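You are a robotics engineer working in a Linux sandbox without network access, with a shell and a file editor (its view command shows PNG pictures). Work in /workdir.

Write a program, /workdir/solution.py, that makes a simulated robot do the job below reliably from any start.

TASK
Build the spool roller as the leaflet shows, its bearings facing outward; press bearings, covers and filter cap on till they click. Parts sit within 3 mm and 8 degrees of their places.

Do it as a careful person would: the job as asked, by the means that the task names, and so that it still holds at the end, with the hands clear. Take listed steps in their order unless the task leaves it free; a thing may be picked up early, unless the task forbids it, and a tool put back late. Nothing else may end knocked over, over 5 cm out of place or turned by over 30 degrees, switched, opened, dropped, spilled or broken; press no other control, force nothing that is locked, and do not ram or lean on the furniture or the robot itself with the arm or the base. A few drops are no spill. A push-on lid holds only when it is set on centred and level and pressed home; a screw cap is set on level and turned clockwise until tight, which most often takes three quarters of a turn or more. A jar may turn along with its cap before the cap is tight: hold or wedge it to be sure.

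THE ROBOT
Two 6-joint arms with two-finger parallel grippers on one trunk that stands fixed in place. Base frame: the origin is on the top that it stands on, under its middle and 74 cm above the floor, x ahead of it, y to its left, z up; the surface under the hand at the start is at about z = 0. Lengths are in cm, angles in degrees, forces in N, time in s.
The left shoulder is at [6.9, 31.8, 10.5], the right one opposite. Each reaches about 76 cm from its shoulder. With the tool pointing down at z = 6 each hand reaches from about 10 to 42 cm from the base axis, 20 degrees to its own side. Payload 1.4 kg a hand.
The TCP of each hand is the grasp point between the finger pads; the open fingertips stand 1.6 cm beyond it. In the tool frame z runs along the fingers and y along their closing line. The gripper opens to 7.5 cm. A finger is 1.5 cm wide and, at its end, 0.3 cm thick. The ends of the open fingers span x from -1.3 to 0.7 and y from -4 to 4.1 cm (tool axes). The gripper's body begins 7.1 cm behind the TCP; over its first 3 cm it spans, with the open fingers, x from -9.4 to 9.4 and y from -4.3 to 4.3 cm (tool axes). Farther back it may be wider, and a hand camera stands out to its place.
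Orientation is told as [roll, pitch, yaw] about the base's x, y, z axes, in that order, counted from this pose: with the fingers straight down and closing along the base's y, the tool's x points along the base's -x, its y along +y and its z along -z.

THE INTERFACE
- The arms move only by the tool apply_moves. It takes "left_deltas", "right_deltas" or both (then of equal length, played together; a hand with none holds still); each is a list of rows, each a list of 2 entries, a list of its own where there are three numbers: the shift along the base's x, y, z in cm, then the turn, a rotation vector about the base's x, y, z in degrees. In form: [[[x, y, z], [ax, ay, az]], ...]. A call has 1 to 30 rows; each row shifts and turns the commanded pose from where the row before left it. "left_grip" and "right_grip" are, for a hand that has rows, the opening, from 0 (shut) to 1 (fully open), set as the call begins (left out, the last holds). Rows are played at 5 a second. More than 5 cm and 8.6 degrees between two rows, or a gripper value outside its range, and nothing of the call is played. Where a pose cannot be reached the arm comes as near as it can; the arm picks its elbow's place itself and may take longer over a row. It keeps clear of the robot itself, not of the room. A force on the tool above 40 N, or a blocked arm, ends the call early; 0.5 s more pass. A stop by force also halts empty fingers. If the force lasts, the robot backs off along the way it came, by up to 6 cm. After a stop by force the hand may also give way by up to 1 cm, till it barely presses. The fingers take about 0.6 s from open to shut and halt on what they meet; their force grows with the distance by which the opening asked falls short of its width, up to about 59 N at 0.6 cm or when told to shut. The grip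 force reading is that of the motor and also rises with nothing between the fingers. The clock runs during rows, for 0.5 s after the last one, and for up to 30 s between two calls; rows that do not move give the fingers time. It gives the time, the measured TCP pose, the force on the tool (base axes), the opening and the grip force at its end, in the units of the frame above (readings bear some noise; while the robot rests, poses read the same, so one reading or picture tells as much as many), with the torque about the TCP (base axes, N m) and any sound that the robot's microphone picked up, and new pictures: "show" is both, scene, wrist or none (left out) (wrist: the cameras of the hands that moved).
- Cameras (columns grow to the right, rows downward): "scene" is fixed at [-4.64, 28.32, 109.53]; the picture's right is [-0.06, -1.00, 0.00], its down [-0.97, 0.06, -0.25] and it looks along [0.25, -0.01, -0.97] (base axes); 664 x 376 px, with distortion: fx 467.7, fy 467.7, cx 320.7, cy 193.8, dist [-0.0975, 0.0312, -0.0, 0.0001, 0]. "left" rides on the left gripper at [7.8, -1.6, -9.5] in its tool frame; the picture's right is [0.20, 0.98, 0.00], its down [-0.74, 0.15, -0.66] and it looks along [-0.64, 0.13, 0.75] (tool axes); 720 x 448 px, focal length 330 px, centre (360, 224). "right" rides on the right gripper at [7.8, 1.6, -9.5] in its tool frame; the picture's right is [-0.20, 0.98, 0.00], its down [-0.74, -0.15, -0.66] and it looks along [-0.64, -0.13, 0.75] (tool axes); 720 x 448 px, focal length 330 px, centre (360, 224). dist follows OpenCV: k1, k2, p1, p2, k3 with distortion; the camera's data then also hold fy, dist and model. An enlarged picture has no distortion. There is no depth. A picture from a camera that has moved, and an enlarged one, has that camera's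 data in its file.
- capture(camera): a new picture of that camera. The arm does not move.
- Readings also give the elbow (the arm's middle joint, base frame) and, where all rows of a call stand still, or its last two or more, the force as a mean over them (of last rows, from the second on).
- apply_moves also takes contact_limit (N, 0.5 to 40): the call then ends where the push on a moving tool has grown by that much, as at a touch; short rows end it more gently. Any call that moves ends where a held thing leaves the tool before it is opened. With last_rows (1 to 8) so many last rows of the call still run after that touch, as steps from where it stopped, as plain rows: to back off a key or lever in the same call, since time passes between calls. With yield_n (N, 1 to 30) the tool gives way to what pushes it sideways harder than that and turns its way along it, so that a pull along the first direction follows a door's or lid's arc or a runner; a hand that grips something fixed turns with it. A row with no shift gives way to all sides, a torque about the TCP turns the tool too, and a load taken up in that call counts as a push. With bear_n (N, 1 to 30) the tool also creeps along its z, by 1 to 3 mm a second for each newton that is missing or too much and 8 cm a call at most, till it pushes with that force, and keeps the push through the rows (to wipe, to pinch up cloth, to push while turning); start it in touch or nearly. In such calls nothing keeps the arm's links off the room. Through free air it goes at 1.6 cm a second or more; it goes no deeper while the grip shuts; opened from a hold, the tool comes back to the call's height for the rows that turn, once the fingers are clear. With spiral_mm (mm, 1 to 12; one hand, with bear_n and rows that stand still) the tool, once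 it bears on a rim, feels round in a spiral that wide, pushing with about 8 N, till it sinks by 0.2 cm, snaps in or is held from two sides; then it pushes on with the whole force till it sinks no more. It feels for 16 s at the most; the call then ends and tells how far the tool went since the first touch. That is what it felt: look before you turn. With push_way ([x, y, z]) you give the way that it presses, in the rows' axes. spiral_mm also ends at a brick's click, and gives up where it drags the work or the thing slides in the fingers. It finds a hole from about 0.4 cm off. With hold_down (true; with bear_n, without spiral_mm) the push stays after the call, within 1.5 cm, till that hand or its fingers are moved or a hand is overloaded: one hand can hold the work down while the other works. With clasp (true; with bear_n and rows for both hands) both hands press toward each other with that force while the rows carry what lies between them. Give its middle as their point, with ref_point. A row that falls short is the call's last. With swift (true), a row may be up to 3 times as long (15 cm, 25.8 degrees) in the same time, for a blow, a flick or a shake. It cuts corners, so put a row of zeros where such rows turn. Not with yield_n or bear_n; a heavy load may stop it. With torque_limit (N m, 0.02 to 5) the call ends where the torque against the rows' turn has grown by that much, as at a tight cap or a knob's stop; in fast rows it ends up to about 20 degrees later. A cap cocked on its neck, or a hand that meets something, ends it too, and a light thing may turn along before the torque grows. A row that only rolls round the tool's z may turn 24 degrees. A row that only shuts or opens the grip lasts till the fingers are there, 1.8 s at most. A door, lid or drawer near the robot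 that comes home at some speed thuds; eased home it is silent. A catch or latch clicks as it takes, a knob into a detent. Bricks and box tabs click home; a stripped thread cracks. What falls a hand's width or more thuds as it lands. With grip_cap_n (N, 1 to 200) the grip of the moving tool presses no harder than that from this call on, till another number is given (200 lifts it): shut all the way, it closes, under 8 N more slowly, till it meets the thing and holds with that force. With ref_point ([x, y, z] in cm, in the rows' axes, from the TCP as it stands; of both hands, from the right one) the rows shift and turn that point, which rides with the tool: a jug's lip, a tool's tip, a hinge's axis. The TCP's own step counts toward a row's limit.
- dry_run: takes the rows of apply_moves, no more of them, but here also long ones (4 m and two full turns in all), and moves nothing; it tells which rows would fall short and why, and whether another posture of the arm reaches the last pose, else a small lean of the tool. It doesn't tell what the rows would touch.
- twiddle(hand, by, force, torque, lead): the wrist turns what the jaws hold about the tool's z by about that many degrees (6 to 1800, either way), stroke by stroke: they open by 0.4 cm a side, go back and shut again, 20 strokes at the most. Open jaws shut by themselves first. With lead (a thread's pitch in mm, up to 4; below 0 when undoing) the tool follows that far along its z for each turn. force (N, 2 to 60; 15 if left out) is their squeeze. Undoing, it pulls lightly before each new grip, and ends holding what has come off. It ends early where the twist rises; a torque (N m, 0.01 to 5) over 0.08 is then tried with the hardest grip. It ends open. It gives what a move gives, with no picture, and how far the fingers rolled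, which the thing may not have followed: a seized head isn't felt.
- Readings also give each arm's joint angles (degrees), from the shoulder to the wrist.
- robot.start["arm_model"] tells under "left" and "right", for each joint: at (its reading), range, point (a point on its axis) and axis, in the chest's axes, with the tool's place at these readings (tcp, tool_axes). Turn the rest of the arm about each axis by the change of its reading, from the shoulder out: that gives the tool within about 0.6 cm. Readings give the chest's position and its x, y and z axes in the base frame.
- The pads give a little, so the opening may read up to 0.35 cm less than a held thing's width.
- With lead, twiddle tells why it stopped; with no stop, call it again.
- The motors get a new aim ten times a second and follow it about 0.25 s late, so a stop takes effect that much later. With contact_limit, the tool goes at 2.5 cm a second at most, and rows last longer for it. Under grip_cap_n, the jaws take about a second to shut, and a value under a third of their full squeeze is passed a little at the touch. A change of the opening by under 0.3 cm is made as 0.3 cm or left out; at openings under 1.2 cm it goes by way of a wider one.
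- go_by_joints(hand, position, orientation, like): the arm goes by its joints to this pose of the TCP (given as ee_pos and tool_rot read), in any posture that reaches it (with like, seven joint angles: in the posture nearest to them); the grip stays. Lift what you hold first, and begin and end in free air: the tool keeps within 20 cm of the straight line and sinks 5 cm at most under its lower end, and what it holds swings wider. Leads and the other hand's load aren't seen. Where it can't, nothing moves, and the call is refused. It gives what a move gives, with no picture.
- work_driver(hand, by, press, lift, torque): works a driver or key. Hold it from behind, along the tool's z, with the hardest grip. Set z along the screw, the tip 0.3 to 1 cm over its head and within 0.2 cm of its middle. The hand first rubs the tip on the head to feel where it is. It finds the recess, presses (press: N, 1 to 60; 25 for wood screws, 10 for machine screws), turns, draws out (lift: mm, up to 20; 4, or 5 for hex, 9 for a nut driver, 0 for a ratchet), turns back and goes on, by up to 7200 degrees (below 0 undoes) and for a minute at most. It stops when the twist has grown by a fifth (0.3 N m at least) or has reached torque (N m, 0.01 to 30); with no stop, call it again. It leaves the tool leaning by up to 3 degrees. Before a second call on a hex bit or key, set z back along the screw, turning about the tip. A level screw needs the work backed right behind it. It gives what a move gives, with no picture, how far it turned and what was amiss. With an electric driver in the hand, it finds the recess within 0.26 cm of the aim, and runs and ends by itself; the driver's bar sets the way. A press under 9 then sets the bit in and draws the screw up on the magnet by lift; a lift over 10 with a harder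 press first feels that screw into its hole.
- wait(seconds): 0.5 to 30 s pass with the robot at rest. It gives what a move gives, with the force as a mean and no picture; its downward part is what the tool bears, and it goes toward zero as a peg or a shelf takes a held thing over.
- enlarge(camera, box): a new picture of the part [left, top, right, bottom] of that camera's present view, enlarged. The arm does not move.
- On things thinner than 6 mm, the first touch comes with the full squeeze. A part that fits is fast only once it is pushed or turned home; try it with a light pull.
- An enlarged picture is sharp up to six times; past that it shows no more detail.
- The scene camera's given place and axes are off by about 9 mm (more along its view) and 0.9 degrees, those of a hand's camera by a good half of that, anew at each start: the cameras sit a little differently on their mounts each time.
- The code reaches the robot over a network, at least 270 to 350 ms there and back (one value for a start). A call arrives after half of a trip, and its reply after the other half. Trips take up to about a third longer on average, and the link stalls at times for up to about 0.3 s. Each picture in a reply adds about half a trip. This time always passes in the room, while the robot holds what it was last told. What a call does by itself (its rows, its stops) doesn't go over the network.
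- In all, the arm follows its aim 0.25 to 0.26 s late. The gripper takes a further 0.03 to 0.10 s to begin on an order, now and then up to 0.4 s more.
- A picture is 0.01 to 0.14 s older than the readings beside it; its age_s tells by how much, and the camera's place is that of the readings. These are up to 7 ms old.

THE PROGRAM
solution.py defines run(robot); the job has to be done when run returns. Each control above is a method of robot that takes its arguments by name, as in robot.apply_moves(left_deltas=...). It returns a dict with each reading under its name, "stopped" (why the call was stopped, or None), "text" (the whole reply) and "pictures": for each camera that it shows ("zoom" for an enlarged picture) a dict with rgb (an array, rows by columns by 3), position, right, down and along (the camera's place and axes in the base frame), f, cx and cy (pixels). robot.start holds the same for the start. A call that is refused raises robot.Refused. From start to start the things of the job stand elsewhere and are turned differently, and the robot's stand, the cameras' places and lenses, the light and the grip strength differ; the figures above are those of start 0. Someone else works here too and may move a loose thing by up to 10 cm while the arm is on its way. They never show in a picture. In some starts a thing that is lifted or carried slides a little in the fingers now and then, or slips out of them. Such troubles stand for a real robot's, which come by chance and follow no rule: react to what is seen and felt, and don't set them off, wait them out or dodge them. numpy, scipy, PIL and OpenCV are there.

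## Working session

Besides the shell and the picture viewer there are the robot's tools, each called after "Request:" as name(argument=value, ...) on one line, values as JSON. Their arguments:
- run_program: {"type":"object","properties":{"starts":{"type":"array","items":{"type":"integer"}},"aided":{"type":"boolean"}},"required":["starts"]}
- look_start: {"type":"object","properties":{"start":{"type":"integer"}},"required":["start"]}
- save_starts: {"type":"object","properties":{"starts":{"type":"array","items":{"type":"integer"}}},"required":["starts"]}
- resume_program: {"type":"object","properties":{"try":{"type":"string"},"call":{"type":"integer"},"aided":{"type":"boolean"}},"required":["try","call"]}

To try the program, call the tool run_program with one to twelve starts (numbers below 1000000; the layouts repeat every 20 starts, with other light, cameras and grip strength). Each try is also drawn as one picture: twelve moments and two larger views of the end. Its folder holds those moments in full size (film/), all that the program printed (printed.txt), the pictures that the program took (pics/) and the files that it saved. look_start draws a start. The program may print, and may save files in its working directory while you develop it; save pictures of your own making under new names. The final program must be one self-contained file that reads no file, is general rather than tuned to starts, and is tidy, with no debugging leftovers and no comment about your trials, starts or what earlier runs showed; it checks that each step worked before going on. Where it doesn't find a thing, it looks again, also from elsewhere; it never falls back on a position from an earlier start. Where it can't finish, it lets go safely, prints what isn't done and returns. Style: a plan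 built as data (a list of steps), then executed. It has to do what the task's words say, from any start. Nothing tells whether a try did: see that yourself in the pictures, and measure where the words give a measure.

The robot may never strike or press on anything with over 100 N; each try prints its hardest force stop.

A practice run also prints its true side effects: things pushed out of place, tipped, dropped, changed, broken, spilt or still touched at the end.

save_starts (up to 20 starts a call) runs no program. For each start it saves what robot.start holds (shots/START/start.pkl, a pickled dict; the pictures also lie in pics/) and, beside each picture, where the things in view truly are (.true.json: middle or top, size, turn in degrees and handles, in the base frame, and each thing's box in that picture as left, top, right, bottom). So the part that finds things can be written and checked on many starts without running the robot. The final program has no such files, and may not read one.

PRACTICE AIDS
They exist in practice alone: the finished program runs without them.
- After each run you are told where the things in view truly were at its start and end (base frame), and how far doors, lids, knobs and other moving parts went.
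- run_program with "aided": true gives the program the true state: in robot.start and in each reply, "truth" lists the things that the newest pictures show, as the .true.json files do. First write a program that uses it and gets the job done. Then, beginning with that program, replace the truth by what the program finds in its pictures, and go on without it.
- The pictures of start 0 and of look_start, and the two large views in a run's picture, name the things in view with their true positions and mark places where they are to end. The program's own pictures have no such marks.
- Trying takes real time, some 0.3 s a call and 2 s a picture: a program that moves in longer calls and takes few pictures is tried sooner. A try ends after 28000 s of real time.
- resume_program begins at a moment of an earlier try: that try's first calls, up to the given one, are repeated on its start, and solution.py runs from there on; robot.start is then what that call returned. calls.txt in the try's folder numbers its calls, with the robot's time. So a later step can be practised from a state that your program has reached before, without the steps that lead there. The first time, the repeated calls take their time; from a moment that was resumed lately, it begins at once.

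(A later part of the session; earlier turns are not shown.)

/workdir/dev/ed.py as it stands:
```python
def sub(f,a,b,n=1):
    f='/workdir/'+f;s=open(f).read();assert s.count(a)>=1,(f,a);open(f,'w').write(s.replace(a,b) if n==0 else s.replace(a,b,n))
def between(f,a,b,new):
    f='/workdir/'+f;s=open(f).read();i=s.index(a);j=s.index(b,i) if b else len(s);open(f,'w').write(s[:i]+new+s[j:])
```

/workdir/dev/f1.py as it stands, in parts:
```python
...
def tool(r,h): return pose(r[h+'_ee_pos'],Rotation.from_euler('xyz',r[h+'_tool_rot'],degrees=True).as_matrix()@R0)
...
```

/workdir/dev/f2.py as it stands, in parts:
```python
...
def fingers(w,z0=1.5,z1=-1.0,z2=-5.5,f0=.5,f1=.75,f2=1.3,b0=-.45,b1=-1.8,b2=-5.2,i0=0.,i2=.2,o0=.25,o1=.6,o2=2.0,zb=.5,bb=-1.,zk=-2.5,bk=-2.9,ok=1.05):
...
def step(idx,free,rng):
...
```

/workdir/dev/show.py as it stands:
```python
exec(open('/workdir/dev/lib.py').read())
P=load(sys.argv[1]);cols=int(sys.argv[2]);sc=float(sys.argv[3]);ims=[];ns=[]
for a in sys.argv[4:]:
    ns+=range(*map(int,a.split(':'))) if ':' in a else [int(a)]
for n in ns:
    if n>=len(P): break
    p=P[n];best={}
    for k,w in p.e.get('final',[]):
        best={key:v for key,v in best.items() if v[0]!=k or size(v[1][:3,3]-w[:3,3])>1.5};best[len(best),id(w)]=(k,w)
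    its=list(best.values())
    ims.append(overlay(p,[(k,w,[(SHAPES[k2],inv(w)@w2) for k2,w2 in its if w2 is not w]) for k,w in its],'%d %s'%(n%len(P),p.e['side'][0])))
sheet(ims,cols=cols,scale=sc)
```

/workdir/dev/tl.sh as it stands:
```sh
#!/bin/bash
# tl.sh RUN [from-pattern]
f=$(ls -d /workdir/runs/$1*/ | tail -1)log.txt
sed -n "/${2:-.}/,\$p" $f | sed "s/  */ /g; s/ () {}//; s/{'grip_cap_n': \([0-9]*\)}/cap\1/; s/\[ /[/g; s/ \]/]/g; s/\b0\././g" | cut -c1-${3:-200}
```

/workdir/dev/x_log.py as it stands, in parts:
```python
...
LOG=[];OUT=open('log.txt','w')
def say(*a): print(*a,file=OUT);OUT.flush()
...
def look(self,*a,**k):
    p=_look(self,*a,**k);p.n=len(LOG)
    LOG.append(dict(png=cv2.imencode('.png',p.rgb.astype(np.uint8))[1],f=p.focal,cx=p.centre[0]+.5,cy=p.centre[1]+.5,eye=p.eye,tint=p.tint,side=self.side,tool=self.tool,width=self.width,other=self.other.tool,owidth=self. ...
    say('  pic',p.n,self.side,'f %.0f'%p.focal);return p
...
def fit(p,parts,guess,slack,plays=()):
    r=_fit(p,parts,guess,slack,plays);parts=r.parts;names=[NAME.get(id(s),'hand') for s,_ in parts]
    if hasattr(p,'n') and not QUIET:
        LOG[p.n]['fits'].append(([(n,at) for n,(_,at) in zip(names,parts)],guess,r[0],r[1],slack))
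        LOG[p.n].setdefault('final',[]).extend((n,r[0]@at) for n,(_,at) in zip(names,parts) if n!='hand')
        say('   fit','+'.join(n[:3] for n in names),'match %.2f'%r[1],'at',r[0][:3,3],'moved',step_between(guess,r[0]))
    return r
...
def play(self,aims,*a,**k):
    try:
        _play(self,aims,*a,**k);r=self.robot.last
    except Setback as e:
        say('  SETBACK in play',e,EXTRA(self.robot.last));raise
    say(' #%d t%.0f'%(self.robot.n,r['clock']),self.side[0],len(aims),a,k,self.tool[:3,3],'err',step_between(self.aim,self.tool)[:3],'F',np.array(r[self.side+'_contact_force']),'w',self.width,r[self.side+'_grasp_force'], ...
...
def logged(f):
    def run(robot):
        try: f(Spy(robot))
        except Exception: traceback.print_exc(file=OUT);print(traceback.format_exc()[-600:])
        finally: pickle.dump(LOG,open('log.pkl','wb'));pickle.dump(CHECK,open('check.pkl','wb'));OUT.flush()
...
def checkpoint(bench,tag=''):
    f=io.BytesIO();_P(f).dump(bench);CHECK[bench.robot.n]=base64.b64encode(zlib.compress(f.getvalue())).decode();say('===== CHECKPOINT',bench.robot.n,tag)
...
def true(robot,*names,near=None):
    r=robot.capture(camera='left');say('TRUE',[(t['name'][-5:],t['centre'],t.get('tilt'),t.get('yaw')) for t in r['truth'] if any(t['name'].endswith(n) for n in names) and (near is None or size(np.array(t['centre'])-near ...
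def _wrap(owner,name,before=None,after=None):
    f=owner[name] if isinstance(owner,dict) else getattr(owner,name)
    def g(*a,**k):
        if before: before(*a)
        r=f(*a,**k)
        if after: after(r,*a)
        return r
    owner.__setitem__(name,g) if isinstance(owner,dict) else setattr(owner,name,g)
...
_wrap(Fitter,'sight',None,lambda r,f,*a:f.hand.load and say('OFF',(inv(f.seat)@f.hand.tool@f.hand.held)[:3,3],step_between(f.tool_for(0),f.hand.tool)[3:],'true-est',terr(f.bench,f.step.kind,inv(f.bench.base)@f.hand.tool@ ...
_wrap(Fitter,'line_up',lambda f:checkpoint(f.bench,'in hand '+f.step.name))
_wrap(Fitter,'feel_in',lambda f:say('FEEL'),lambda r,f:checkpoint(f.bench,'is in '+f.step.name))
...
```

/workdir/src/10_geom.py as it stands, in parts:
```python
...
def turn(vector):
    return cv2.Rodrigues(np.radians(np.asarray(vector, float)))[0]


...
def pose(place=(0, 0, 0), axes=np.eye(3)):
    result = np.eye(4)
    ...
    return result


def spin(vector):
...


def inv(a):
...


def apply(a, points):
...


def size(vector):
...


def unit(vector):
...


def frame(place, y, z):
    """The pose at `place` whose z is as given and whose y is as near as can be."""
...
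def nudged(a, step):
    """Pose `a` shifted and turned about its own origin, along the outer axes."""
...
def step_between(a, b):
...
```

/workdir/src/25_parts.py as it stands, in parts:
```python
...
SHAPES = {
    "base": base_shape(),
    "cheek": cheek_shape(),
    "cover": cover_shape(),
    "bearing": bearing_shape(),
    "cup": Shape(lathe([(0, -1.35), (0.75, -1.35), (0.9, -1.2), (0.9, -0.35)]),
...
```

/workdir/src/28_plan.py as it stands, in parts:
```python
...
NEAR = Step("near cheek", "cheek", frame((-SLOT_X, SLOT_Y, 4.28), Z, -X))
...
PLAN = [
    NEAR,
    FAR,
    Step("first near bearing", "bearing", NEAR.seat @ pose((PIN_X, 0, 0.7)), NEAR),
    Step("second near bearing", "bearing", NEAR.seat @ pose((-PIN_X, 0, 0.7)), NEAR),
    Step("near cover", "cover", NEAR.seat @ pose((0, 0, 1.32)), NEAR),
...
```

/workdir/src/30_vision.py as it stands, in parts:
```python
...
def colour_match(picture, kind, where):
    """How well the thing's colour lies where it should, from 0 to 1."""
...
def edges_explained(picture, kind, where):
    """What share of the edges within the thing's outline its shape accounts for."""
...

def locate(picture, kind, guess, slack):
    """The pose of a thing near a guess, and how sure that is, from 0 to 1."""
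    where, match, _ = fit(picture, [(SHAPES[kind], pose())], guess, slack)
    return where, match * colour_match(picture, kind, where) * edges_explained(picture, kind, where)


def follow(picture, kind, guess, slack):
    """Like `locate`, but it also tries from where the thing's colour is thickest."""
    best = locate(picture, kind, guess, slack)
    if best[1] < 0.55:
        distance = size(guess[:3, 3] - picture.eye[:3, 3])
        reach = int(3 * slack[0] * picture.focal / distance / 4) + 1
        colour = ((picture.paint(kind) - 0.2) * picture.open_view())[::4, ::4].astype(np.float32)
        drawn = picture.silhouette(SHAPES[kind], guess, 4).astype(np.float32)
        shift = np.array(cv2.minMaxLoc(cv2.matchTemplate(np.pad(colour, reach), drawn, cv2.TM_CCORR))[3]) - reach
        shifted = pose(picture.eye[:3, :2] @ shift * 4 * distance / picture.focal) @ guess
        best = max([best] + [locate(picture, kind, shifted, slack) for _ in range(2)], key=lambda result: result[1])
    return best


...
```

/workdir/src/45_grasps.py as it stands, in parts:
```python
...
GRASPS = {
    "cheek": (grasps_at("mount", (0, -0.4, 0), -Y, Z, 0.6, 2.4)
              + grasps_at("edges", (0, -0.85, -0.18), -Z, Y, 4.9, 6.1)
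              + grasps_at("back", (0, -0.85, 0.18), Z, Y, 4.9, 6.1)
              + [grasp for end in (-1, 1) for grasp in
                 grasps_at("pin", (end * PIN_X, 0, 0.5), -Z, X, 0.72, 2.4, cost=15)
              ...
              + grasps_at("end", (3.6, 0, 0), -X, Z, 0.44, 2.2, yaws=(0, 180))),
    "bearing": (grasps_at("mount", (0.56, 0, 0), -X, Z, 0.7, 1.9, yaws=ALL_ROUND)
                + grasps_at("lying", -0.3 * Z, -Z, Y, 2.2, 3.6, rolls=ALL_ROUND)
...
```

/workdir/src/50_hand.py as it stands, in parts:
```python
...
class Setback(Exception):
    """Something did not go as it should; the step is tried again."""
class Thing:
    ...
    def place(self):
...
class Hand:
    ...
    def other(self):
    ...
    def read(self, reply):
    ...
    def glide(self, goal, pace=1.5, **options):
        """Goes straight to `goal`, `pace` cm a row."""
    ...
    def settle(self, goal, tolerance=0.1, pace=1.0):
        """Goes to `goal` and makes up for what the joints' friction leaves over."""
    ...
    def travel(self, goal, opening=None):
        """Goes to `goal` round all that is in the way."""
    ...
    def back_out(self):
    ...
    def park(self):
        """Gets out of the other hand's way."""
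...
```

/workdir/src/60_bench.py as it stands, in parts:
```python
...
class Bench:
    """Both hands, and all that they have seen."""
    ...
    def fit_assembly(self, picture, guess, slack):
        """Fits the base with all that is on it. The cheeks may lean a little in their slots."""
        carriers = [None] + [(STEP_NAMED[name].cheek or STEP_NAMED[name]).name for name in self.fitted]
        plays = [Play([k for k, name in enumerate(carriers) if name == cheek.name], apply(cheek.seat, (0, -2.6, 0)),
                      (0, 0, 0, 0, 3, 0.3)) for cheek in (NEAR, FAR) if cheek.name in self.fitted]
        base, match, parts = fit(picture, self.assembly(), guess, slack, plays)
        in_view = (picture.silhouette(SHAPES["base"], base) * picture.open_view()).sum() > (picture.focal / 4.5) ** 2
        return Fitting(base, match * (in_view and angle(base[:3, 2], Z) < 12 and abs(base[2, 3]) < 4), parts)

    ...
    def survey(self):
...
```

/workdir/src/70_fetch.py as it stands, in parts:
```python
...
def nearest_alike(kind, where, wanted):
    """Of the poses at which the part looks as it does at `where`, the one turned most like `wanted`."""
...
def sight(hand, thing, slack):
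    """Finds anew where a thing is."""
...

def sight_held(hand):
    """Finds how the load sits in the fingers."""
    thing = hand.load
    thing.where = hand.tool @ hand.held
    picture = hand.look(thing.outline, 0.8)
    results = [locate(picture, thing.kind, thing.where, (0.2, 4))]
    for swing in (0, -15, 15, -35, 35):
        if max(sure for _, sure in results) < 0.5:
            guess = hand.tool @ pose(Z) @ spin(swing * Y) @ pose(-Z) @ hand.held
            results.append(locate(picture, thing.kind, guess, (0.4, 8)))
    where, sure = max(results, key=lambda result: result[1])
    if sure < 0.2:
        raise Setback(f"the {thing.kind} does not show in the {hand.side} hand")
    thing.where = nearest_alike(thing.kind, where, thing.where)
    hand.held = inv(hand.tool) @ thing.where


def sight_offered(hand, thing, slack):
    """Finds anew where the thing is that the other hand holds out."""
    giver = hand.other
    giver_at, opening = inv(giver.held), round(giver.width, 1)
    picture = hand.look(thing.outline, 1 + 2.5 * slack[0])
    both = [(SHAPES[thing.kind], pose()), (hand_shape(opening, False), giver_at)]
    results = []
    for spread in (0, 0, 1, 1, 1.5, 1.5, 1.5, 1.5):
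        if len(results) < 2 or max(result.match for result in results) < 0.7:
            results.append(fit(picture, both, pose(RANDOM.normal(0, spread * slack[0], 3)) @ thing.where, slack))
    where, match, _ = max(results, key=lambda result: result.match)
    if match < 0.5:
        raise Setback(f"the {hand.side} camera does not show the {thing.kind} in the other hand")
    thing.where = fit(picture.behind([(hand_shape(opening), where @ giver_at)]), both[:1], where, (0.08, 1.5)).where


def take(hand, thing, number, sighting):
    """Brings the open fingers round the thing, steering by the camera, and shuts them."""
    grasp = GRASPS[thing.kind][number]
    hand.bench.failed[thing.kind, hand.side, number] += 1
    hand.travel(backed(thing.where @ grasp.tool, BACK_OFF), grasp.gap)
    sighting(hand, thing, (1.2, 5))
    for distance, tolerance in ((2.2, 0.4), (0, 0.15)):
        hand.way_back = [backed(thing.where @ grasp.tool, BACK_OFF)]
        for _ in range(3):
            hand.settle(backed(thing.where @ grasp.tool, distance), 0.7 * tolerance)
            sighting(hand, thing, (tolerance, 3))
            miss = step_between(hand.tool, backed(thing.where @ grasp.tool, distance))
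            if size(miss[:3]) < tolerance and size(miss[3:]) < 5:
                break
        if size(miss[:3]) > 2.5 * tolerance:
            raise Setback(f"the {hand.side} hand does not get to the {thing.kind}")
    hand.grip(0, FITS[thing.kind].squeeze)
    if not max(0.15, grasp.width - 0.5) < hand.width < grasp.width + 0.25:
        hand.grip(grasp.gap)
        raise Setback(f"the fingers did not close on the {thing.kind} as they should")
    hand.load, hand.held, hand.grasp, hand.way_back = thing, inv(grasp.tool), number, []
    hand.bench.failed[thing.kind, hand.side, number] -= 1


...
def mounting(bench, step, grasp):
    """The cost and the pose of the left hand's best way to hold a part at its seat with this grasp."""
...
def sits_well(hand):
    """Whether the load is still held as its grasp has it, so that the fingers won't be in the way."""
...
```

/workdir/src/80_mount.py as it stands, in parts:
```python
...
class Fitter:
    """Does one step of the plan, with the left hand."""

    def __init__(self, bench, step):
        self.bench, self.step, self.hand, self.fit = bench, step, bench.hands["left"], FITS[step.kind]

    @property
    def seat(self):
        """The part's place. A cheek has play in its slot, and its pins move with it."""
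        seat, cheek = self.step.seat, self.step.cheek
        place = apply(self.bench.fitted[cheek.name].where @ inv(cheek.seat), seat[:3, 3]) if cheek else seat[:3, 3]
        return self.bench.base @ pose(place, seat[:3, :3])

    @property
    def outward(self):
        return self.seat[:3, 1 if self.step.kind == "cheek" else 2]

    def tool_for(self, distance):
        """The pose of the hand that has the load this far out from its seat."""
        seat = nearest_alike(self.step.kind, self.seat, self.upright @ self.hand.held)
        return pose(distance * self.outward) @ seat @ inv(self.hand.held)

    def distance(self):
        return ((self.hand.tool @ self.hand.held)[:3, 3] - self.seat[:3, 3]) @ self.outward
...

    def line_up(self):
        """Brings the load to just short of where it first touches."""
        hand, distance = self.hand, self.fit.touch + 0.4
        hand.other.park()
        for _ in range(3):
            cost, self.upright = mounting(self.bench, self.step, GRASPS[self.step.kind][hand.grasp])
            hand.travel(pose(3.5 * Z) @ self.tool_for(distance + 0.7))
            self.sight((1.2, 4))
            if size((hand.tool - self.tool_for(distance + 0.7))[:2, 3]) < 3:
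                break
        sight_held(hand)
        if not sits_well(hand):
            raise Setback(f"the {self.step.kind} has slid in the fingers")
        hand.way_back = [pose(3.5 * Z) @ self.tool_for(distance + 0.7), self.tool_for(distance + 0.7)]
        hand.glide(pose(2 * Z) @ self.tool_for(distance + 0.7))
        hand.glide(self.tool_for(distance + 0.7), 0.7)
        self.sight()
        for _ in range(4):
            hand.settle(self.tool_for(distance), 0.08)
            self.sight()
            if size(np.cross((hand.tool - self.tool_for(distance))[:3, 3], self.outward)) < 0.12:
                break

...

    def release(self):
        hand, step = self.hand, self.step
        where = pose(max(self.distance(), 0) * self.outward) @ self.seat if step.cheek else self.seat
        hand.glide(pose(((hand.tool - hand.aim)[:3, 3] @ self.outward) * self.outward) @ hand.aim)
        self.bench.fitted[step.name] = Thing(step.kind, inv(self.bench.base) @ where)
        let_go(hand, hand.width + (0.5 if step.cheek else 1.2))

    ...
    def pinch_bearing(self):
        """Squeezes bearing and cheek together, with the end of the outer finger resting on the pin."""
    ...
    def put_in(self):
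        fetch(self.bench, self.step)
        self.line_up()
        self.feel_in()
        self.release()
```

View /tmp/a.png

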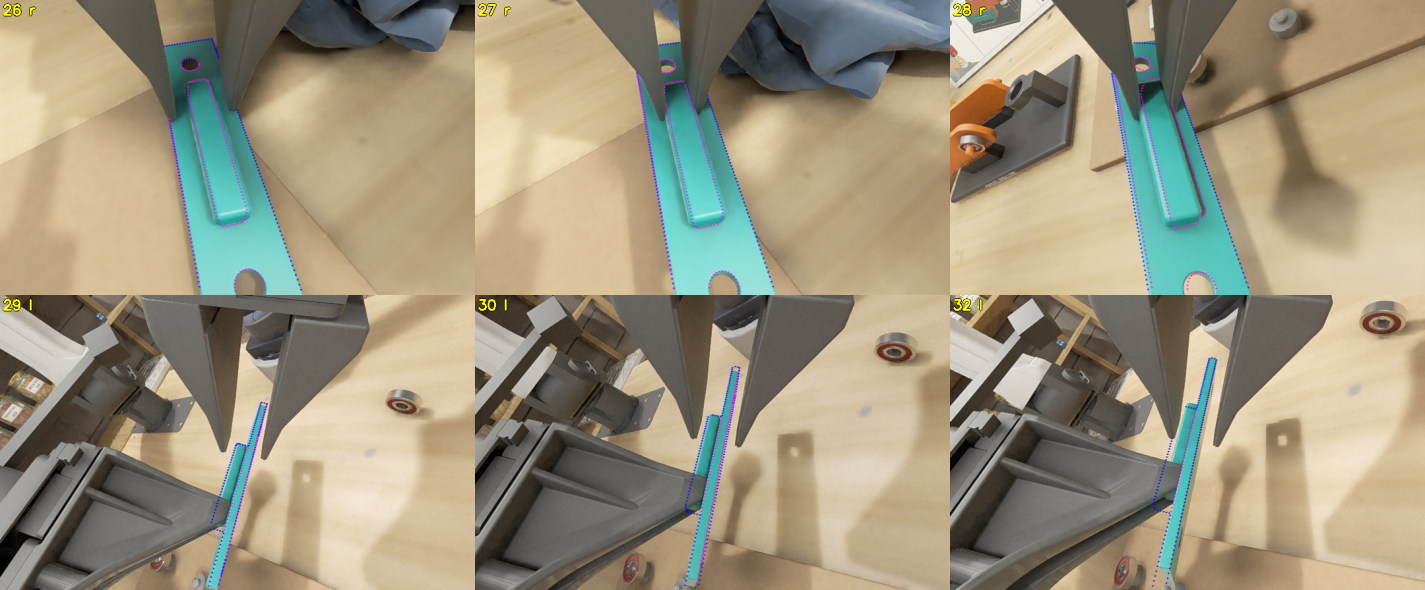

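```bash
cd /workdir && python - <<'E'
exec(open('dev/ed.py').read())
V='src/30_vision.py';F='src/70_fetch.py';M='src/80_mount.py';B='src/60_bench.py'
between(V,"def locate(","def follow",'''def locate(picture, kind, guess, slack, pivot=None):
    """The pose of a thing near a guess, and how sure that is, from 0 to 1. The slack holds for the pivot's axes."""
    pivot = guess if pivot is None else pivot
    moved, match, _ = fit(picture, [(SHAPES[kind], inv(pivot) @ guess)], pivot, slack)
    where = moved @ inv(pivot) @ guess
    return where, match * colour_match(picture, kind, where) * edges_explained(picture, kind, where)


''')
between(F,"def sight_held","def sight_offered",'''def sight_held(hand):
    """Finds how the load sits in the fingers. It can only slide and swing between the pads."""
    thing = hand.load
    thing.where = hand.tool @ hand.held
    picture = hand.look(thing.outline, 0.8)
    pads = hand.tool @ frame(Z, Y, (Z - hand.lens.eye[:3, 3]) * [1, 0, 1])     # its z is the way of the view
    where, sure = locate(picture, thing.kind, thing.where, (0.15, 0.04, 0, 1, 2, 1), pads)
    for swing in (0, 0, -15, 15, -35, 35):
        if sure < 0.55:
            guess = pads @ spin(swing * Y) @ inv(pads) @ thing.where
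            slid, surer = locate(picture, thing.kind, guess, (0.4, 0.04, 0.3, 1, 8, 1), pads)
            if surer > sure + 0.08:
                where, sure = slid, surer
    if sure < 0.2:
        raise Setback(f"the {thing.kind} does not show in the {hand.side} hand")
    thing.where = nearest_alike(thing.kind, where, thing.where)
    hand.held = inv(hand.tool) @ thing.where


''')
sub(F,"hand.load, hand.held, hand.grasp, hand.way_back = thing, inv(grasp.tool), number, []",
"""slip = step_between(inv(grasp.tool), inv(hand.tool) @ thing.where) * [1, 0, 1, 0, 1, 0]
    hand.load, hand.held, hand.grasp, hand.way_back = thing, nudged(inv(grasp.tool), slip), number, []""")
sub('src/45_grasps.py','(0.56, 0, 0), -X','(0.76, 0, 0), -X')
sub(B,"(0, 0, 0, 0, 3, 0.3))","(0, 0.03, 0.12, 3, 3, 0.3))")
sub(B,"The cheeks may lean a little","The cheeks may lean and rock")
between(M,"    @property\n    def seat","    @property\n    def outward",'''    @property
    def seat(self):
        """The part's place. A cheek has play in its slot, and its pins move with it."""
        seat, cheek = self.step.seat, self.step.cheek
        if cheek:
            moved = self.bench.fitted[cheek.name].where @ inv(cheek.seat) @ seat
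            seat = frame(moved[:3, 3], moved[:3, 1], seat[:3, 2])
        return self.bench.base @ seat

''')
between(M,"    def line_up","    def release",'''    def come_near(self):
        hand, distance = self.hand, self.fit.touch + 1.1
        hand.other.park()
        for _ in range(3):
            cost, self.upright = mounting(self.bench, self.step, GRASPS[self.step.kind][hand.grasp])
            hand.travel(pose(3.5 * Z) @ self.tool_for(distance))
            self.sight((1.2, 4))
            if size((hand.tool - self.tool_for(distance))[:2, 3]) < 3:
                break
        sight_held(hand)
        if not sits_well(hand):
            raise Setback(f"the {self.step.kind} has slid in the fingers")
        hand.way_back = [pose(3.5 * Z) @ self.tool_for(distance), self.tool_for(distance)]
        hand.glide(pose(2 * Z) @ self.tool_for(distance))
        hand.glide(self.tool_for(distance), 0.7)
        self.sight()

    def line_up(self, offset):
        """Brings the load to just short of where it first touches."""
        hand, distance = self.hand, self.fit.touch + 0.35
        for _ in range(4):
            hand.settle(pose(offset) @ self.tool_for(distance), 0.08)
            self.sight()
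            if size(np.cross((hand.tool - self.tool_for(distance))[:3, 3] - offset, self.outward)) < 0.12:
                break

    def is_in(self):
        if self.distance() > self.fit.near + 0.1:
            return False
        self.sight()
        aside = np.cross((self.hand.tool - self.tool_for(0))[:3, 3], self.outward)
        return self.distance() < self.fit.near and size(aside) < 0.8

    def feel_in(self):
        """Pushes the load lightly toward its seat and circles a little. What the camera tells least well is how far
        away things are, so further tries are spread along its view."""
        hand, outward = self.hand, self.outward
        view = self.seat[:3, 3] - (hand.tool @ hand.lens.eye)[:3, 3]
        across = unit(view - (view @ outward) * outward)
        for offset in (0, 0.25, -0.25, 0.5, -0.5):
            self.line_up(offset * across)
            start = hand.aim
            centre = pose((self.fit.aim - self.distance()) * outward) @ start
            hand.glide(centre, 0.2)
            for radius in (0, 0.25, 0.4):
                if radius:
                    hand.play([nudged(centre, np.r_[radius * turn(a * outward) @ across,
                                                    5 * radius * np.sin(np.radians(2 * a)) * outward])
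                               for a in range(0, 390, 30)] + [centre] * 2)
                if self.is_in():
                    return
            hand.glide(start, 0.4)
            self.sight()
        raise Setback(f"the {self.step.name} does not go in")

''')
sub(M,"        self.line_up()\n        self.feel_in()","        self.come_near()\n        self.feel_in()")
sub('dev/x_log.py',"_wrap(Fitter,'line_up',","_wrap(Fitter,'come_near',")
E
cat > dev/x_t8.py <<'E'
def gpic(h,thing,tag):
    g=h.other;p=g.look(apply(g.tool,[(0,0,1.4)]),5.5);LOG[p.n]['pair']=(tag,thing.kind,thing.where,g.held);say('PAIR',p.n,tag,thing.kind)
_wrap(G,'sight_offered',None,lambda r,h,t,s:gpic(h,t,s))
def _after(r,h,t,n,s):
    if h.other.load:
        h.look(t.outline,1.4);gpic(h,t,'shut')
_wrap(G,'take',None,_after)
def attempt(b,f):
    for k in range(3):
        try: return f()
        except (Setback,b.robot.Refused) as e:
            say('RETRY',e)
            for h in b.hands.values(): h.back_out()
    raise Setback('gave up')
@logged
def run(robot):
    b=Bench(robot);b.survey();L=b.hands['left']
    T=lambda:true(robot,'bearing','cheek','cover',near=L.tool[:3,3])
    for st in PLAN[:1]+PLAN[2:5]:
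        checkpoint(b,'begin '+st.name)
        f=Fitter(b,st);attempt(b,f.put_in);T()
        if st.kind=='bearing':
            n=b.clicks
            for k in range(3):
                if b.clicks==n: f.pinch_bearing()
            b.fitted[st.name].where=b.fitted[NEAR.name].where@inv(NEAR.seat)@st.seat;T()
    f.sight();T()
E
dev/build.sh dev/x_log.py dev/x_t8.py; cat > dev/f.sh <<'E'
#!/bin/bash
# f.sh RUN [from] [extra pattern]
/workdir/dev/tl.sh $1 "${2:-.}" ${W:-170} | grep -E "^(=====|ROUTE|SETB|SETD|OFF|FEEL|TRUE|[A-Za-z]*Error${3:+|$3})|heard" | sed 's/^ #\([0-9]*\) .* w /#\1 w /'
E
chmod +x dev/f.sh
```

```text
1681 solution.py
```

Request:
run_program(starts=[0,2,5,3], aided=true)

```text
start 0: the program ran to its end; ended at 736 s after 483 calls; force stops 0; side effects: none; picture: runs/019_start0/film.png
truly, at the start (base frame, cm): roller cheek middle [20.0, 43.8, 1.8], turned -3.0 degrees; roller cheek middle [35.5, 47.5, 2.6], turned -90.0 degrees; filter cup middle [39.6, 61.3, 2.2], turned 123.0 degrees; felt plug middle [42.1, 49.9, 1.3], turned 112.0 degrees; skate bearing middle [24.3, 9.0, 2.0], turned -90.0 degrees; skate bearing middle [24.3, 3.3, 2.0], turned -90.0 degrees; bearing cover middle [36.6, 6.8, 2.2], turned 95.0 degrees; skate bearing middle [24.3, -2.4, 2.0], turned -90.0 degrees; skate bearing middle [24.3, -8.1, 2.0], turned -90.0 degrees; bearing cover middle [36.4, -10.5, 1.5], turned -22.0 degrees; filter cap middle [33.2, 59.8, 2.0], turned -145.0 degrees; blue shorts middle [43.9, -27.2, 3.2], its own corners (two of the hem, then the upper outer ends) [[39.9, -32.0, 0.1], [50.9, -30.1, 0.1], [52.6, -32.3, 2.6], [39.6, -36.3, 0.5]], the middle of its top edge [52.4, -28.0, 4.5], 19% lying open; cheek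 board middle [30.8, 51.5, 0.8], turned -90.0 degrees; yellow t-shirt middle [42.9, 77.6, 3.5], its own corners (two of the hem, then the upper outer ends) [[36.9, 75.2, 0.1], [42.0, 79.9, 0.1], [53.5, 76.5, 0.1], [45.4, 73.7, 0.1]], the middle of its top edge [44.5, 75.5, 7.7], 17% lying open; bearing board middle [30.8, 0.5, 1.0], turned -90.0 degrees; roller base middle [28.8, 26.0, 2.3], turned -90.0 degrees
truly, at the end (base frame, cm): roller cheek middle [25.2, 28.9, 3.4], turned -88.0 degrees; roller cheek middle [35.6, 47.5, 2.6], turned -90.0 degrees; filter cup middle [39.6, 61.3, 2.2], turned 123.0 degrees; felt plug middle [42.1, 49.9, 1.3], turned 112.0 degrees; skate bearing middle [24.3, 9.0, 2.0], turned -90.0 degrees; skate bearing middle [25.2, 24.4, 4.2], turned 160.0 degrees; bearing cover middle [36.6, 6.8, 2.2], turned 95.0 degrees; skate bearing middle [12.9, 33.7, 1.1], turned -11.0 degrees; skate bearing middle [24.3, -8.1, 2.0], turned -90.0 degrees; bearing cover middle [36.8, -10.5, 1.5], turned -24.0 degrees; filter cap middle [33.2, 59.8, 2.0], turned -145.0 degrees; bearing board middle [30.8, 0.5, 1.0], turned -90.0 degrees; blue shorts middle [43.9, -27.2, 3.2], its own corners (two of the hem, then the upper outer ends) [[39.9, -32.0, 0.1], [50.9, -30.1, 0.1], [52.6, -32.3, 2.6], [39.6, -36.3, 0.5]], the middle of its top edge [52.4, -28.0, 4.5], 19% lying open; roller base middle [28.4, 26.2, 2.3], turned -88.0 degrees; cheek board middle [30.8, 51.5, 0.8], turned -90.0 degrees; roller leaflet middle [57.0, 30.9, 13.3], turned -88.0 degrees
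Traceback (most recent call last):
  File "solution.py", line 1595, in run
    try: f(Spy(robot))
         ~^^^^^^^^^^^^
  File "solution.py", line 1675, in run
    f=Fitter(b,st);attempt(b,f.put_in);T()
                   ~~~~~~~^^^^^^^^^^^^
  File "solution.py", line 1668, in attempt
    raise Setback('gave up')
<run_path>.Setback: gave up

start 2: the program ran to its end; ended at 469 s after 277 calls; force stops 0; side effects: none; picture: runs/019_start2/film.png
truly, at the start (base frame, cm): roller cheek middle [25.4, 43.3, 2.6], turned -93.0 degrees; roller cheek middle [40.8, 41.5, 1.7], turned -95.0 degrees; filter cup middle [39.1, 58.9, 2.2], turned 140.0 degrees; skate bearing middle [24.5, 3.2, 2.0], turned -91.0 degrees; skate bearing middle [24.4, -2.5, 2.0], turned -91.0 degrees; bearing cover middle [35.0, 2.0, 2.0], turned -36.0 degrees; skate bearing middle [24.4, -8.2, 2.0], turned -91.0 degrees; skate bearing middle [24.3, -13.9, 2.0], turned -91.0 degrees; bearing cover middle [36.0, -14.9, 1.5], turned 157.0 degrees; blue shorts middle [43.9, -32.2, 3.2], its own corners (two of the hem, then the upper outer ends) [[39.9, -37.0, 0.1], [50.9, -35.1, 0.1], [52.6, -37.3, 2.6], [39.6, -41.3, 0.5]], the middle of its top edge [52.4, -33.0, 4.5], 19% lying open; roller base middle [28.8, 21.0, 2.3], turned -90.0 degrees; roller leaflet middle [56.9, 18.0, 13.3], turned -96.0 degrees; cheek board middle [30.3, 47.0, 0.8], turned -93.0 degrees; bearing board middle [30.9, -5.4, 1.0], turned -91.0 degrees; yellow t-shirt middle [42.9, 72.6, 3.5], its own corners (two of the hem, then the upper outer ends) [[36.9, 70.2, 0.1], [42.0, 74.9, 0.1], [53.5, 71.5, 0.1], [45.4, 68.7, 0.1]], the middle of its top edge [44.5, 70.5, 7.7], 17% lying open
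truly, at the end (base frame, cm): roller cheek middle [25.3, 43.3, 2.6], turned -93.0 degrees; roller cheek middle [25.6, 23.8, 3.4], turned -90.0 degrees; filter cup middle [39.1, 58.9, 2.2], turned 140.0 degrees; skate bearing middle [25.5, 19.3, 4.2], turned 128.0 degrees; skate bearing middle [25.5, 28.3, 4.2], turned 95.0 degrees; bearing cover middle [34.9, 2.1, 2.0], turned -36.0 degrees; skate bearing middle [24.3, -8.2, 2.0], turned -91.0 degrees; skate bearing middle [24.3, -13.9, 2.0], turned -91.0 degrees; bearing cover middle [36.0, -14.9, 1.5], turned 157.0 degrees; roller base middle [28.7, 21.0, 2.3], turned -90.0 degrees; bearing board middle [30.9, -5.4, 1.0], turned -91.0 degrees; roller leaflet middle [56.9, 18.0, 13.3], turned -96.0 degrees; cheek board middle [30.3, 47.0, 0.8], turned -93.0 degrees; blue shorts middle [43.9, -32.2, 3.2], its own corners (two of the hem, then the upper outer ends) [[39.9, -37.0, 0.1], [50.9, -35.1, 0.1], [52.6, -37.3, 2.6], [39.6, -41.3, 0.5]], the middle of its top edge [52.4, -33.0, 4.5], 19% lying open
truly, parts that move: alarm battery cover turns from 0 (shut) to 120 (open) degrees: 0 at the start, 0 to 0 on the way, 0 at the end
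Traceback (most recent call last):
  File "solution.py", line 1595, in run
    try: f(Spy(robot))
         ~^^^^^^^^^^^^
  File "solution.py", line 1675, in run
    f=Fitter(b,st);attempt(b,f.put_in);T()
                   ~~~~~~~^^^^^^^^^^^^
  File "solution.py", line 1668, in attempt
    raise Setback('gave up')
<run_path>.Setback: gave up

start 5: the program ran to its end; ended at 681 s after 410 calls; force stops 0; side effects: sr bearing1 is still touched; picture: runs/019_start5/film.png
truly, at the start (base frame, cm): roller cheek middle [20.6, 44.0, 1.9], turned 152.0 degrees; roller cheek middle [36.3, 42.2, 2.6], turned -91.0 degrees; filter cup middle [37.7, 54.3, 2.2], turned -32.0 degrees; felt plug middle [28.8, 34.3, 2.1], turned 63.0 degrees; skate bearing middle [24.3, 4.0, 2.0], turned -90.0 degrees; skate bearing middle [24.3, -1.7, 2.0], turned -90.0 degrees; bearing cover middle [34.4, 1.5, 2.2], turned 147.0 degrees; skate bearing middle [24.3, -7.4, 2.0], turned -90.0 degrees; skate bearing middle [24.3, -13.1, 2.0], turned -90.0 degrees; bearing cover middle [39.2, -12.5, 1.5], turned 131.0 degrees; filter cap middle [32.3, 59.1, 2.0], turned -1.0 degrees; blue shorts middle [43.9, -32.2, 3.2], its own corners (two of the hem, then the upper outer ends) [[39.9, -37.0, 0.1], [50.9, -35.1, 0.1], [52.6, -37.3, 2.6], [39.6, -41.3, 0.5]], the middle of its top edge [52.4, -33.0, 4.5], 19% lying open; roller leaflet middle [56.6, 25.9, 13.3], turned -86.0 degrees; roller base middle [28.8, 21.0, 2.3], turned -90.0 degrees; cheek board middle [30.5, 46.6, 0.8], turned -86.0 degrees; bearing board middle [30.8, -4.5, 1.0], turned -90.0 degrees
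truly, at the end (base frame, cm): roller cheek middle [20.6, 44.0, 1.9], turned 152.0 degrees; roller cheek middle [25.9, 23.9, 3.4], turned -91.0 degrees; felt plug middle [28.8, 34.3, 2.1], turned 63.0 degrees; skate bearing middle [24.3, 4.0, 2.0], turned -90.0 degrees; skate bearing middle [23.6, 28.6, 7.9], turned -53.0 degrees; bearing cover middle [34.4, 1.5, 2.2], turned 147.0 degrees; skate bearing middle [24.3, -7.4, 2.0], turned -90.0 degrees; skate bearing middle [25.7, 19.4, 4.2], turned -91.0 degrees; bearing cover middle [39.2, -12.5, 1.5], turned 131.0 degrees; roller base middle [28.9, 21.0, 2.3], turned -91.0 degrees; cheek board middle [30.5, 46.6, 0.8], turned -86.0 degrees; bearing board middle [30.8, -4.5, 1.0], turned -90.0 degrees; blue shorts middle [43.9, -32.2, 3.2], its own corners (two of the hem, then the upper outer ends) [[39.9, -37.0, 0.1], [50.9, -35.1, 0.1], [52.6, -37.3, 2.6], [39.6, -41.3, 0.5]], the middle of its top edge [52.4, -33.0, 4.5], 19% lying open; roller leaflet middle [56.6, 25.9, 13.3], turned -86.0 degrees
Traceback (most recent call last):
  File "solution.py", line 1595, in run
    try: f(Spy(robot))
         ~^^^^^^^^^^^^
  File "solution.py", line 1675, in run
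    f=Fitter(b,st);attempt(b,f.put_in);T()
                   ~~~~~~~^^^^^^^^^^^^
  File "solution.py", line 1668, in attempt
    raise Setback('gave up')
<run_path>.Setback: gave up

start 3: the program ran to its end; ended at 524 s after 333 calls; force stops 0; side effects: none; picture: runs/019_start3/film.png
truly, at the start (base frame, cm): roller cheek middle [22.4, 52.6, 1.8], turned 0.0 degrees; roller cheek middle [38.6, 46.0, 2.5], turned -49.0 degrees; filter cup middle [36.8, 60.0, 2.2], turned -90.0 degrees; felt plug middle [21.6, 46.2, 2.1], turned 171.0 degrees; skate bearing middle [24.3, 7.6, 2.0], turned -91.0 degrees; skate bearing middle [24.2, 1.9, 2.0], turned -91.0 degrees; bearing cover middle [30.2, -9.4, 1.5], turned -115.0 degrees; skate bearing middle [24.1, -3.8, 2.0], turned -91.0 degrees; skate bearing middle [24.0, -9.5, 2.0], turned -91.0 degrees; bearing cover middle [41.9, 4.6, 1.7], turned 171.0 degrees; filter cap middle [27.3, 63.5, 2.0], turned -16.0 degrees; blue shorts middle [43.9, -27.2, 3.2], its own corners (two of the hem, then the upper outer ends) [[39.9, -32.0, 0.1], [50.9, -30.1, 0.1], [52.6, -32.3, 2.6], [39.6, -36.3, 0.5]], the middle of its top edge [52.4, -28.0, 4.5], 19% lying open; cheek board middle [30.8, 51.5, 0.8], turned -90.0 degrees; yellow t-shirt middle [42.9, 77.6, 3.5], its own corners (two of the hem, then the upper outer ends) [[36.9, 75.2, 0.1], [42.0, 79.9, 0.1], [53.5, 76.5, 0.1], [45.4, 73.7, 0.1]], the middle of its top edge [44.5, 75.5, 7.7], 17% lying open; bearing board middle [30.6, -1.0, 1.0], turned -91.0 degrees; roller base middle [28.8, 26.0, 2.3], turned -90.0 degrees
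truly, at the end (base frame, cm): roller cheek middle [25.6, 28.8, 3.4], turned -90.0 degrees; roller cheek middle [38.8, 46.0, 2.4], turned -49.0 degrees; filter cup middle [36.8, 60.0, 2.2], turned -90.0 degrees; felt plug middle [21.6, 46.1, 2.1], turned 171.0 degrees; skate bearing middle [25.5, 24.3, 4.2], turned 92.0 degrees; skate bearing middle [24.2, 1.9, 2.0], turned -91.0 degrees; bearing cover middle [29.7, -9.4, 1.5], turned -114.0 degrees; skate bearing middle [25.5, 33.3, 4.2], turned -93.0 degrees; skate bearing middle [24.0, -9.5, 2.0], turned -91.0 degrees; bearing cover middle [41.9, 4.6, 1.7], turned 171.0 degrees; filter cap middle [27.3, 63.5, 2.0], turned -16.0 degrees; bearing board middle [30.6, -1.0, 1.0], turned -91.0 degrees; roller base middle [28.7, 26.0, 2.3], turned -90.0 degrees; blue shorts middle [43.9, -27.2, 3.2], its own corners (two of the hem, then the upper outer ends) [[39.9, -32.0, 0.1], [50.9, -30.1, 0.1], [52.6, -32.3, 2.6], [39.6, -36.3, 0.5]], the middle of its top edge [52.4, -28.0, 4.5], 19% lying open; cheek board middle [30.8, 51.4, 0.8], turned -90.0 degrees; roller leaflet middle [60.3, 27.5, 13.3], turned -90.0 degrees
Traceback (most recent call last):
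  File "solution.py", line 1595, in run
    try: f(Spy(robot))
         ~^^^^^^^^^^^^
  File "solution.py", line 1675, in run
    f=Fitter(b,st);attempt(b,f.put_in);T()
                   ~~~~~~~^^^^^^^^^^^^
  File "solution.py", line 1668, in attempt
    raise Setback('gave up')
<run_path>.Setback: gave up
```

```bash
cd /workdir; for s in 0 2 5 3; do echo "## $s"; dev/f.sh 019_start$s | grep -v "^OFF" | cut -c1-150; done
```

```text
## 0
===== CHECKPOINT 18 begin near cheek
ROUTE cheek [('l', 2, 'edges'), ('r', 12, 'corner'), ('l', 1, 'mount')] cpu 4
===== CHECKPOINT 81 in hand near cheek
FEEL
===== CHECKPOINT 92 is in near cheek
TRUE [('cheek', [25.7, 28.8, 3.5], 90, -90.0)]
===== CHECKPOINT 96 begin first near bearing
ROUTE bearing [('r', 33, 'lying'), ('l', 19, 'mount')] cpu 3
===== CHECKPOINT 134 in hand first near bearing
FEEL
===== CHECKPOINT 147 is in first near bearing
TRUE [('cheek', [25.6, 28.8, 3.4], 93, -90.0), ('aring', [24.7, 24.3, 4.1], 93, -158.0)]
#161 w 1.32 59.2 heard: snap
TRUE [('cheek', [25.6, 28.8, 3.4], 93, -90.0), ('aring', [25.5, 24.3, 4.2], 93, 158.0)]
===== CHECKPOINT 164 begin second near bearing
ROUTE bearing [('r', 34, 'lying'), ('l', 17, 'mount')] cpu 2
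ROUTE bearing [('l', 17, 'mount'), ('r', 23, 'mount'), ('l', 5, 'mount')] cpu 3
SETBACK the fingers did not close on the bearing as they should
ROUTE bearing [('l', 17, 'mount'), ('r', 44, 'lying'), ('l', 17, 'mount')] cpu 3
SETBACK the fingers did not close on the bearing as they should
ROUTE bearing [('r', 44, 'lying'), ('l', 16, 'mount')] cpu 1
===== CHECKPOINT 325 in hand second near bearing
FEEL
===== CHECKPOINT 377 is in second near bearing
TRUE [('cheek', [25.6, 28.8, 3.4], 93, -91.0)]
TRUE [('cheek', [25.2, 28.9, 3.4], 93, -88.0)]
===== CHECKPOINT 416 begin near cover
ROUTE cover [('r', 6, 'rib'), ('l', 2, 'mount')] cpu 1
SETBACK the fingers did not close on the cover as they should
ROUTE cover [('r', 6, 'rib'), ('l', 2, 'mount')] cpu 1
SETBACK the fingers did not close on the cover as they should
ROUTE cover [('r', 6, 'rib'), ('l', 1, 'mount')] cpu 1
SETBACK the fingers did not close on the cover as they should
SETBACK gave up
## 2
===== CHECKPOINT 18 begin near cheek
ROUTE cheek [('l', 2, 'edges'), ('r', 12, 'corner'), ('l', 1, 'mount')] cpu 3
===== CHECKPOINT 90 in hand near cheek
FEEL
===== CHECKPOINT 106 is in near cheek
TRUE [('cheek', [25.7, 23.8, 3.5], 90, -90.0)]
===== CHECKPOINT 110 begin first near bearing
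ROUTE bearing [('r', 33, 'lying'), ('l', 18, 'mount')] cpu 3
===== CHECKPOINT 146 in hand first near bearing
FEEL
===== CHECKPOINT 157 is in first near bearing
TRUE [('aring', [25.0, 19.3, 4.1], 87, 170.0)]
#169 w 1.33 52.0 heard: snap
TRUE [('cheek', [25.6, 23.8, 3.4], 93, -90.0), ('aring', [25.5, 19.3, 4.2], 87, 128.0)]
===== CHECKPOINT 172 begin second near bearing
ROUTE bearing [('r', 32, 'lying'), ('l', 20, 'mount')] cpu 2
===== CHECKPOINT 215 in hand second near bearing
FEEL
===== CHECKPOINT 232 is in second near bearing
TRUE [('cheek', [25.6, 23.8, 3.4], 93, -90.0), ('aring', [25.1, 28.3, 4.1], 87, 95.0)]
#244 w 1.33 52.6 heard: snap
TRUE [('cheek', [25.6, 23.8, 3.4], 93, -90.0), ('aring', [25.5, 28.3, 4.2], 87, 95.0)]
===== CHECKPOINT 247 begin near cover
ROUTE cover [('l', 5, 'rib'), ('r', 12, 'end'), ('l', 1, 'mount')] cpu 3
SETBACK the left hand fell short
ROUTE cover [('l', 6, 'rib'), ('r', 12, 'end'), ('l', 1, 'mount')] cpu 3
SETBACK the fingers did not close on the cover as they should
ROUTE cover [('l', 5, 'rib'), ('r', 12, 'end'), ('l', 1, 'mount')] cpu 3
SETBACK the left hand fell short
SETBACK gave up
## 5
===== CHECKPOINT 18 begin near cheek
ROUTE cheek [('l', 3, 'edges'), ('r', 9, 'corner'), ('l', 0, 'mount')] cpu 3
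===== CHECKPOINT 74 in hand near cheek
FEEL
===== CHECKPOINT 87 is in near cheek
TRUE [('cheek', [25.7, 23.8, 3.5], 90, -90.0)]
===== CHECKPOINT 91 begin first near bearing
ROUTE bearing [('r', 26, 'lying'), ('l', 8, 'mount')] cpu 2
===== CHECKPOINT 131 in hand first near bearing
FEEL
===== CHECKPOINT 144 is in first near bearing
TRUE [('cheek', [25.6, 23.8, 3.4], 93, -90.0), ('aring', [24.8, 19.3, 4.1], 87, -84.0)]
#155 w 1.32 55.8 heard: snap
TRUE [('cheek', [25.6, 23.7, 3.6], 93, -90.0), ('aring', [25.6, 19.1, 4.0], 87, -85.0)]
===== CHECKPOINT 158 begin second near bearing
ROUTE bearing [('r', 33, 'lying'), ('l', 19, 'mount')] cpu 2
ROUTE bearing [('l', 19, 'mount'), ('r', 13, 'mount'), ('l', 7, 'mount')] cpu 3
SETBACK the fingers did not close on the bearing as they should
ROUTE bearing [('l', 19, 'mount'), ('r', 45, 'lying'), ('l', 18, 'mount')] cpu 3
===== CHECKPOINT 284 in hand second near bearing
FEEL
SETBACK the second near bearing does not go in
===== CHECKPOINT 347 in hand second near bearing
FEEL
SETBACK the second near bearing does not go in
SETBACK gave up
## 3
===== CHECKPOINT 18 begin near cheek
ROUTE cheek [('l', 2, 'edges'), ('r', 12, 'corner'), ('l', 1, 'mount')] cpu 4
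===== CHECKPOINT 87 in hand near cheek
FEEL
===== CHECKPOINT 100 is in near cheek
TRUE [('cheek', [25.7, 28.8, 3.5], 90, -90.0)]
===== CHECKPOINT 104 begin first near bearing
ROUTE bearing [('r', 31, 'lying'), ('l', 22, 'mount')] cpu 4
===== CHECKPOINT 150 in hand first near bearing
FEEL
===== CHECKPOINT 161 is in first near bearing
TRUE [('cheek', [25.7, 28.8, 3.4], 92, -90.0), ('aring', [25.2, 24.3, 4.1], 88, 91.0)]
#175 w 1.34 55.7 heard: snap
TRUE [('cheek', [25.6, 28.7, 3.6], 93, -90.0), ('aring', [25.5, 24.2, 4.0], 87, 92.0)]
===== CHECKPOINT 178 begin second near bearing
ROUTE bearing [('r', 33, 'lying'), ('l', 18, 'mount')] cpu 2
===== CHECKPOINT 225 in hand second near bearing
FEEL
===== CHECKPOINT 264 is in second near bearing
TRUE [('cheek', [25.6, 28.8, 3.4], 93, -90.0), ('aring', [25.0, 33.3, 4.1], 93, -99.0)]
#275 w 1.34 56.3 heard: snap
TRUE [('cheek', [25.6, 28.8, 3.4], 93, -90.0), ('aring', [25.5, 33.3, 4.2], 93, -93.0)]
===== CHECKPOINT 278 begin near cover
ROUTE cover [('r', 4, 'rib'), ('l', 0, 'mount')] cpu 3
SETBACK the fingers did not close on the cover as they should
ROUTE cover None cpu 0
SETBACK the cover cannot be got at
ROUTE cover [('r', 4, 'rib'), ('l', 0, 'mount')] cpu 3
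SETBACK the fingers did not close on the cover as they should
SETBACK gave up
```

```bash
cd /workdir && sed -i 's/;print(traceback.format_exc()\[-600:\])//' dev/x_log.py; dev/tl.sh 019_start3 "TAKE right cover" 170 | head -17; dev/tl.sh 019_start2 "TAKE left cover" 330 | grep -B2 -m1 "SETBACK in play"; for s in 0 2 5; do dev/tl.sh 019_start$s . 150 | grep -B2 "did not close" | grep "(0,)"; done
```

```text
TAKE right cover rib [29.69 -9.64 .91]
 #283 t456 r 5 (2.2,) {} [31.02 -8.03 7.36] err [.14 -.11 .15] F [-.5 -.4 .2] w 2.18 .1 
 pic 107 right f 467
 follow cover sure .76 at [29.7 -9.64 1.05] tilt 3 moved [.01 . .14 -.51 .3 -.1]
 #285 t458 r 4 [30.9 -7.74 5.35] err [.08 .09 .32] F [-.1 -.2 .3] w 2.18 .1 
 #286 t459 r 2 [30.86 -7.77 4.97] err [.11 .16 .27] F [.3 -.7 .7] w 2.18 .1 
 pic 108 right f 507
 follow cover sure .59 at [29.79 -9.69 1.08] tilt 2 moved [.09 -.05 .03 -.14 -.22 -.11]
 #288 t461 r 3 [30.99 -7.65 3.15] err [.17 .21 .29] F [.2 -.5 .4] w 2.18 .1 
 #289 t462 r 2 [30.95 -7.76 2.97] err [.3 .31 .4] F [1. .2 2.] w 2.18 .1 
 #290 t464 r 2 [30.86 -7.71 2.96] err [.35 .46 .5] F [1.3 1.7 3.7] w 2.18 .0 
 #291 t465 r 2 [30.86 -7.72 2.95] err [.39 .59 .59] F [1.2 1. 4.] w 2.18 .0 
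 pic 109 right f 490
 follow cover sure .45 at [29.85 -9.69 1.01] tilt 2 moved [.06 . -.08 -.36 -.38 .09]
 #293 t467 r 2 [30.87 -7.76 2.95] err [.39 .68 .76] F [-.8 .4 3.2] w 2.18 .1 
 #294 t468 r 2 [30.87 -7.76 2.94] err [.4 .76 .92] F [-.9 -.3 4.7] w 2.18 .7 
 #295 t470 r 2 [30.89 -7.75 2.93] err [.43 .85 1.07] F [.9 . 5.4] w 2.18 .0 
TAKE left cover rib [34.58 2.52 2.06]
SETBACK the left hand fell short
 SETBACK in play the left hand fell short left hand out of reach, approached as far as the arm can: row 8 (row 8: the arm would meet the other arm; short by .9 cm and 1.0 degrees)
 #230 t352 r 2 (0,) cap30 [16.71 -2.24 7.21] err [.09 -.2 -.18] F [.1 -.5 -.4] w .0 25.4 
 #287 t437 l 2 (0,) cap30 [18.18 5.92 7.86] err [.03 .1 -.08] F [.1 .6 .1] w .0 40.8 
 #431 t662 r 2 (0,) cap40 [38.15 -11.39 3.03] err [.01 -.08 .23] F [-1.8 -.9 1.7] w 1.12 39.7 
 #456 t695 r 2 (0,) cap40 [38.32 -11.56 2.95] err [-.18 .93 2.01] F [.8 .8 8.5] w 1.15 37.9 
 #481 t732 r 2 (0,) cap40 [38.49 -11.42 2.95] err [-.56 .88 1.99] F [-.6 . 8.6] w 1.12 36.6 
 #270 t448 l 2 (0,) cap40 [36.25 .19 3.92] err [.02 -.49 .36] F [-.2 .1 1.4] w 1.12 34.9 
 #224 t371 r 2 (0,) cap30 [20.07 1.27 7.08] err [.14 .09 .22] F [.4 -.3 -.3] w 1.22 31.0 
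```

```bash
cd /workdir && dev/tl.sh 019_start3 "TAKE right cover" 170 | sed -n '18,28p' | grep -v "^ pic"; dev/tl.sh 018 "TAKE right cover" 170 | grep -A2 -m1 "(0,)"; python dev/show.py 019_start3 2 1 107 109 110 111
```

```text
 #296 t471 r 2 [30.85 -7.74 2.94] err [.41 .95 1.23] F [.1 .7 4.5] w 2.18 .1 
 follow cover sure .47 at [29.84 -9.74 1.] tilt 2 moved [-.01 -.05 -.01 -.06 -.09 .]
 #298 t473 r 2 [30.96 -7.76 2.94] err [.52 1.09 1.4] F [.7 2.4 7.3] w 2.18 .0 
 #299 t474 r 2 [30.97 -7.85 2.92] err [.64 1.13 1.55] F [.5 2.2 10.1] w 2.21 .2 
 #300 t475 r 2 [30.94 -7.88 2.9] err [.73 1.15 1.68] F [-1.4 -1. 9.4] w 2.21 .3 
 #301 t476 r 2 [30.92 -7.83 2.9] err [.8 1.21 1.81] F [.9 1.4 11.2] w 2.18 .1 
 follow cover sure .46 at [29.93 -9.8 .93] tilt 2 moved [.09 -.06 -.06 -.21 -.28 -.05]
 #303 t479 r 2 (0,) cap40 [30.88 -7.88 2.89] err [.76 1.16 1.8] F [1.2 .3 9.9] w 1.12 37.4 
 #304 t480 r 2 (2.2,) cap200 [31.13 -8. 2.93] err [1.01 1.04 1.84] F [1.5 .7 10.4] w 2.21 .0 
 #316 t557 r 2 (0,) cap40 [38.18 -11.32 3.05] err [.01 .01 .31] F [.8 .3 3.2] w 1.09 35.1 
 #317 t559 r 6 [38.04 -11.46 6.69] err [-.13 -.13 -.55] F [.7 -.4 -.3] w 1.09 35.3 
 pic 27 right f 484
```

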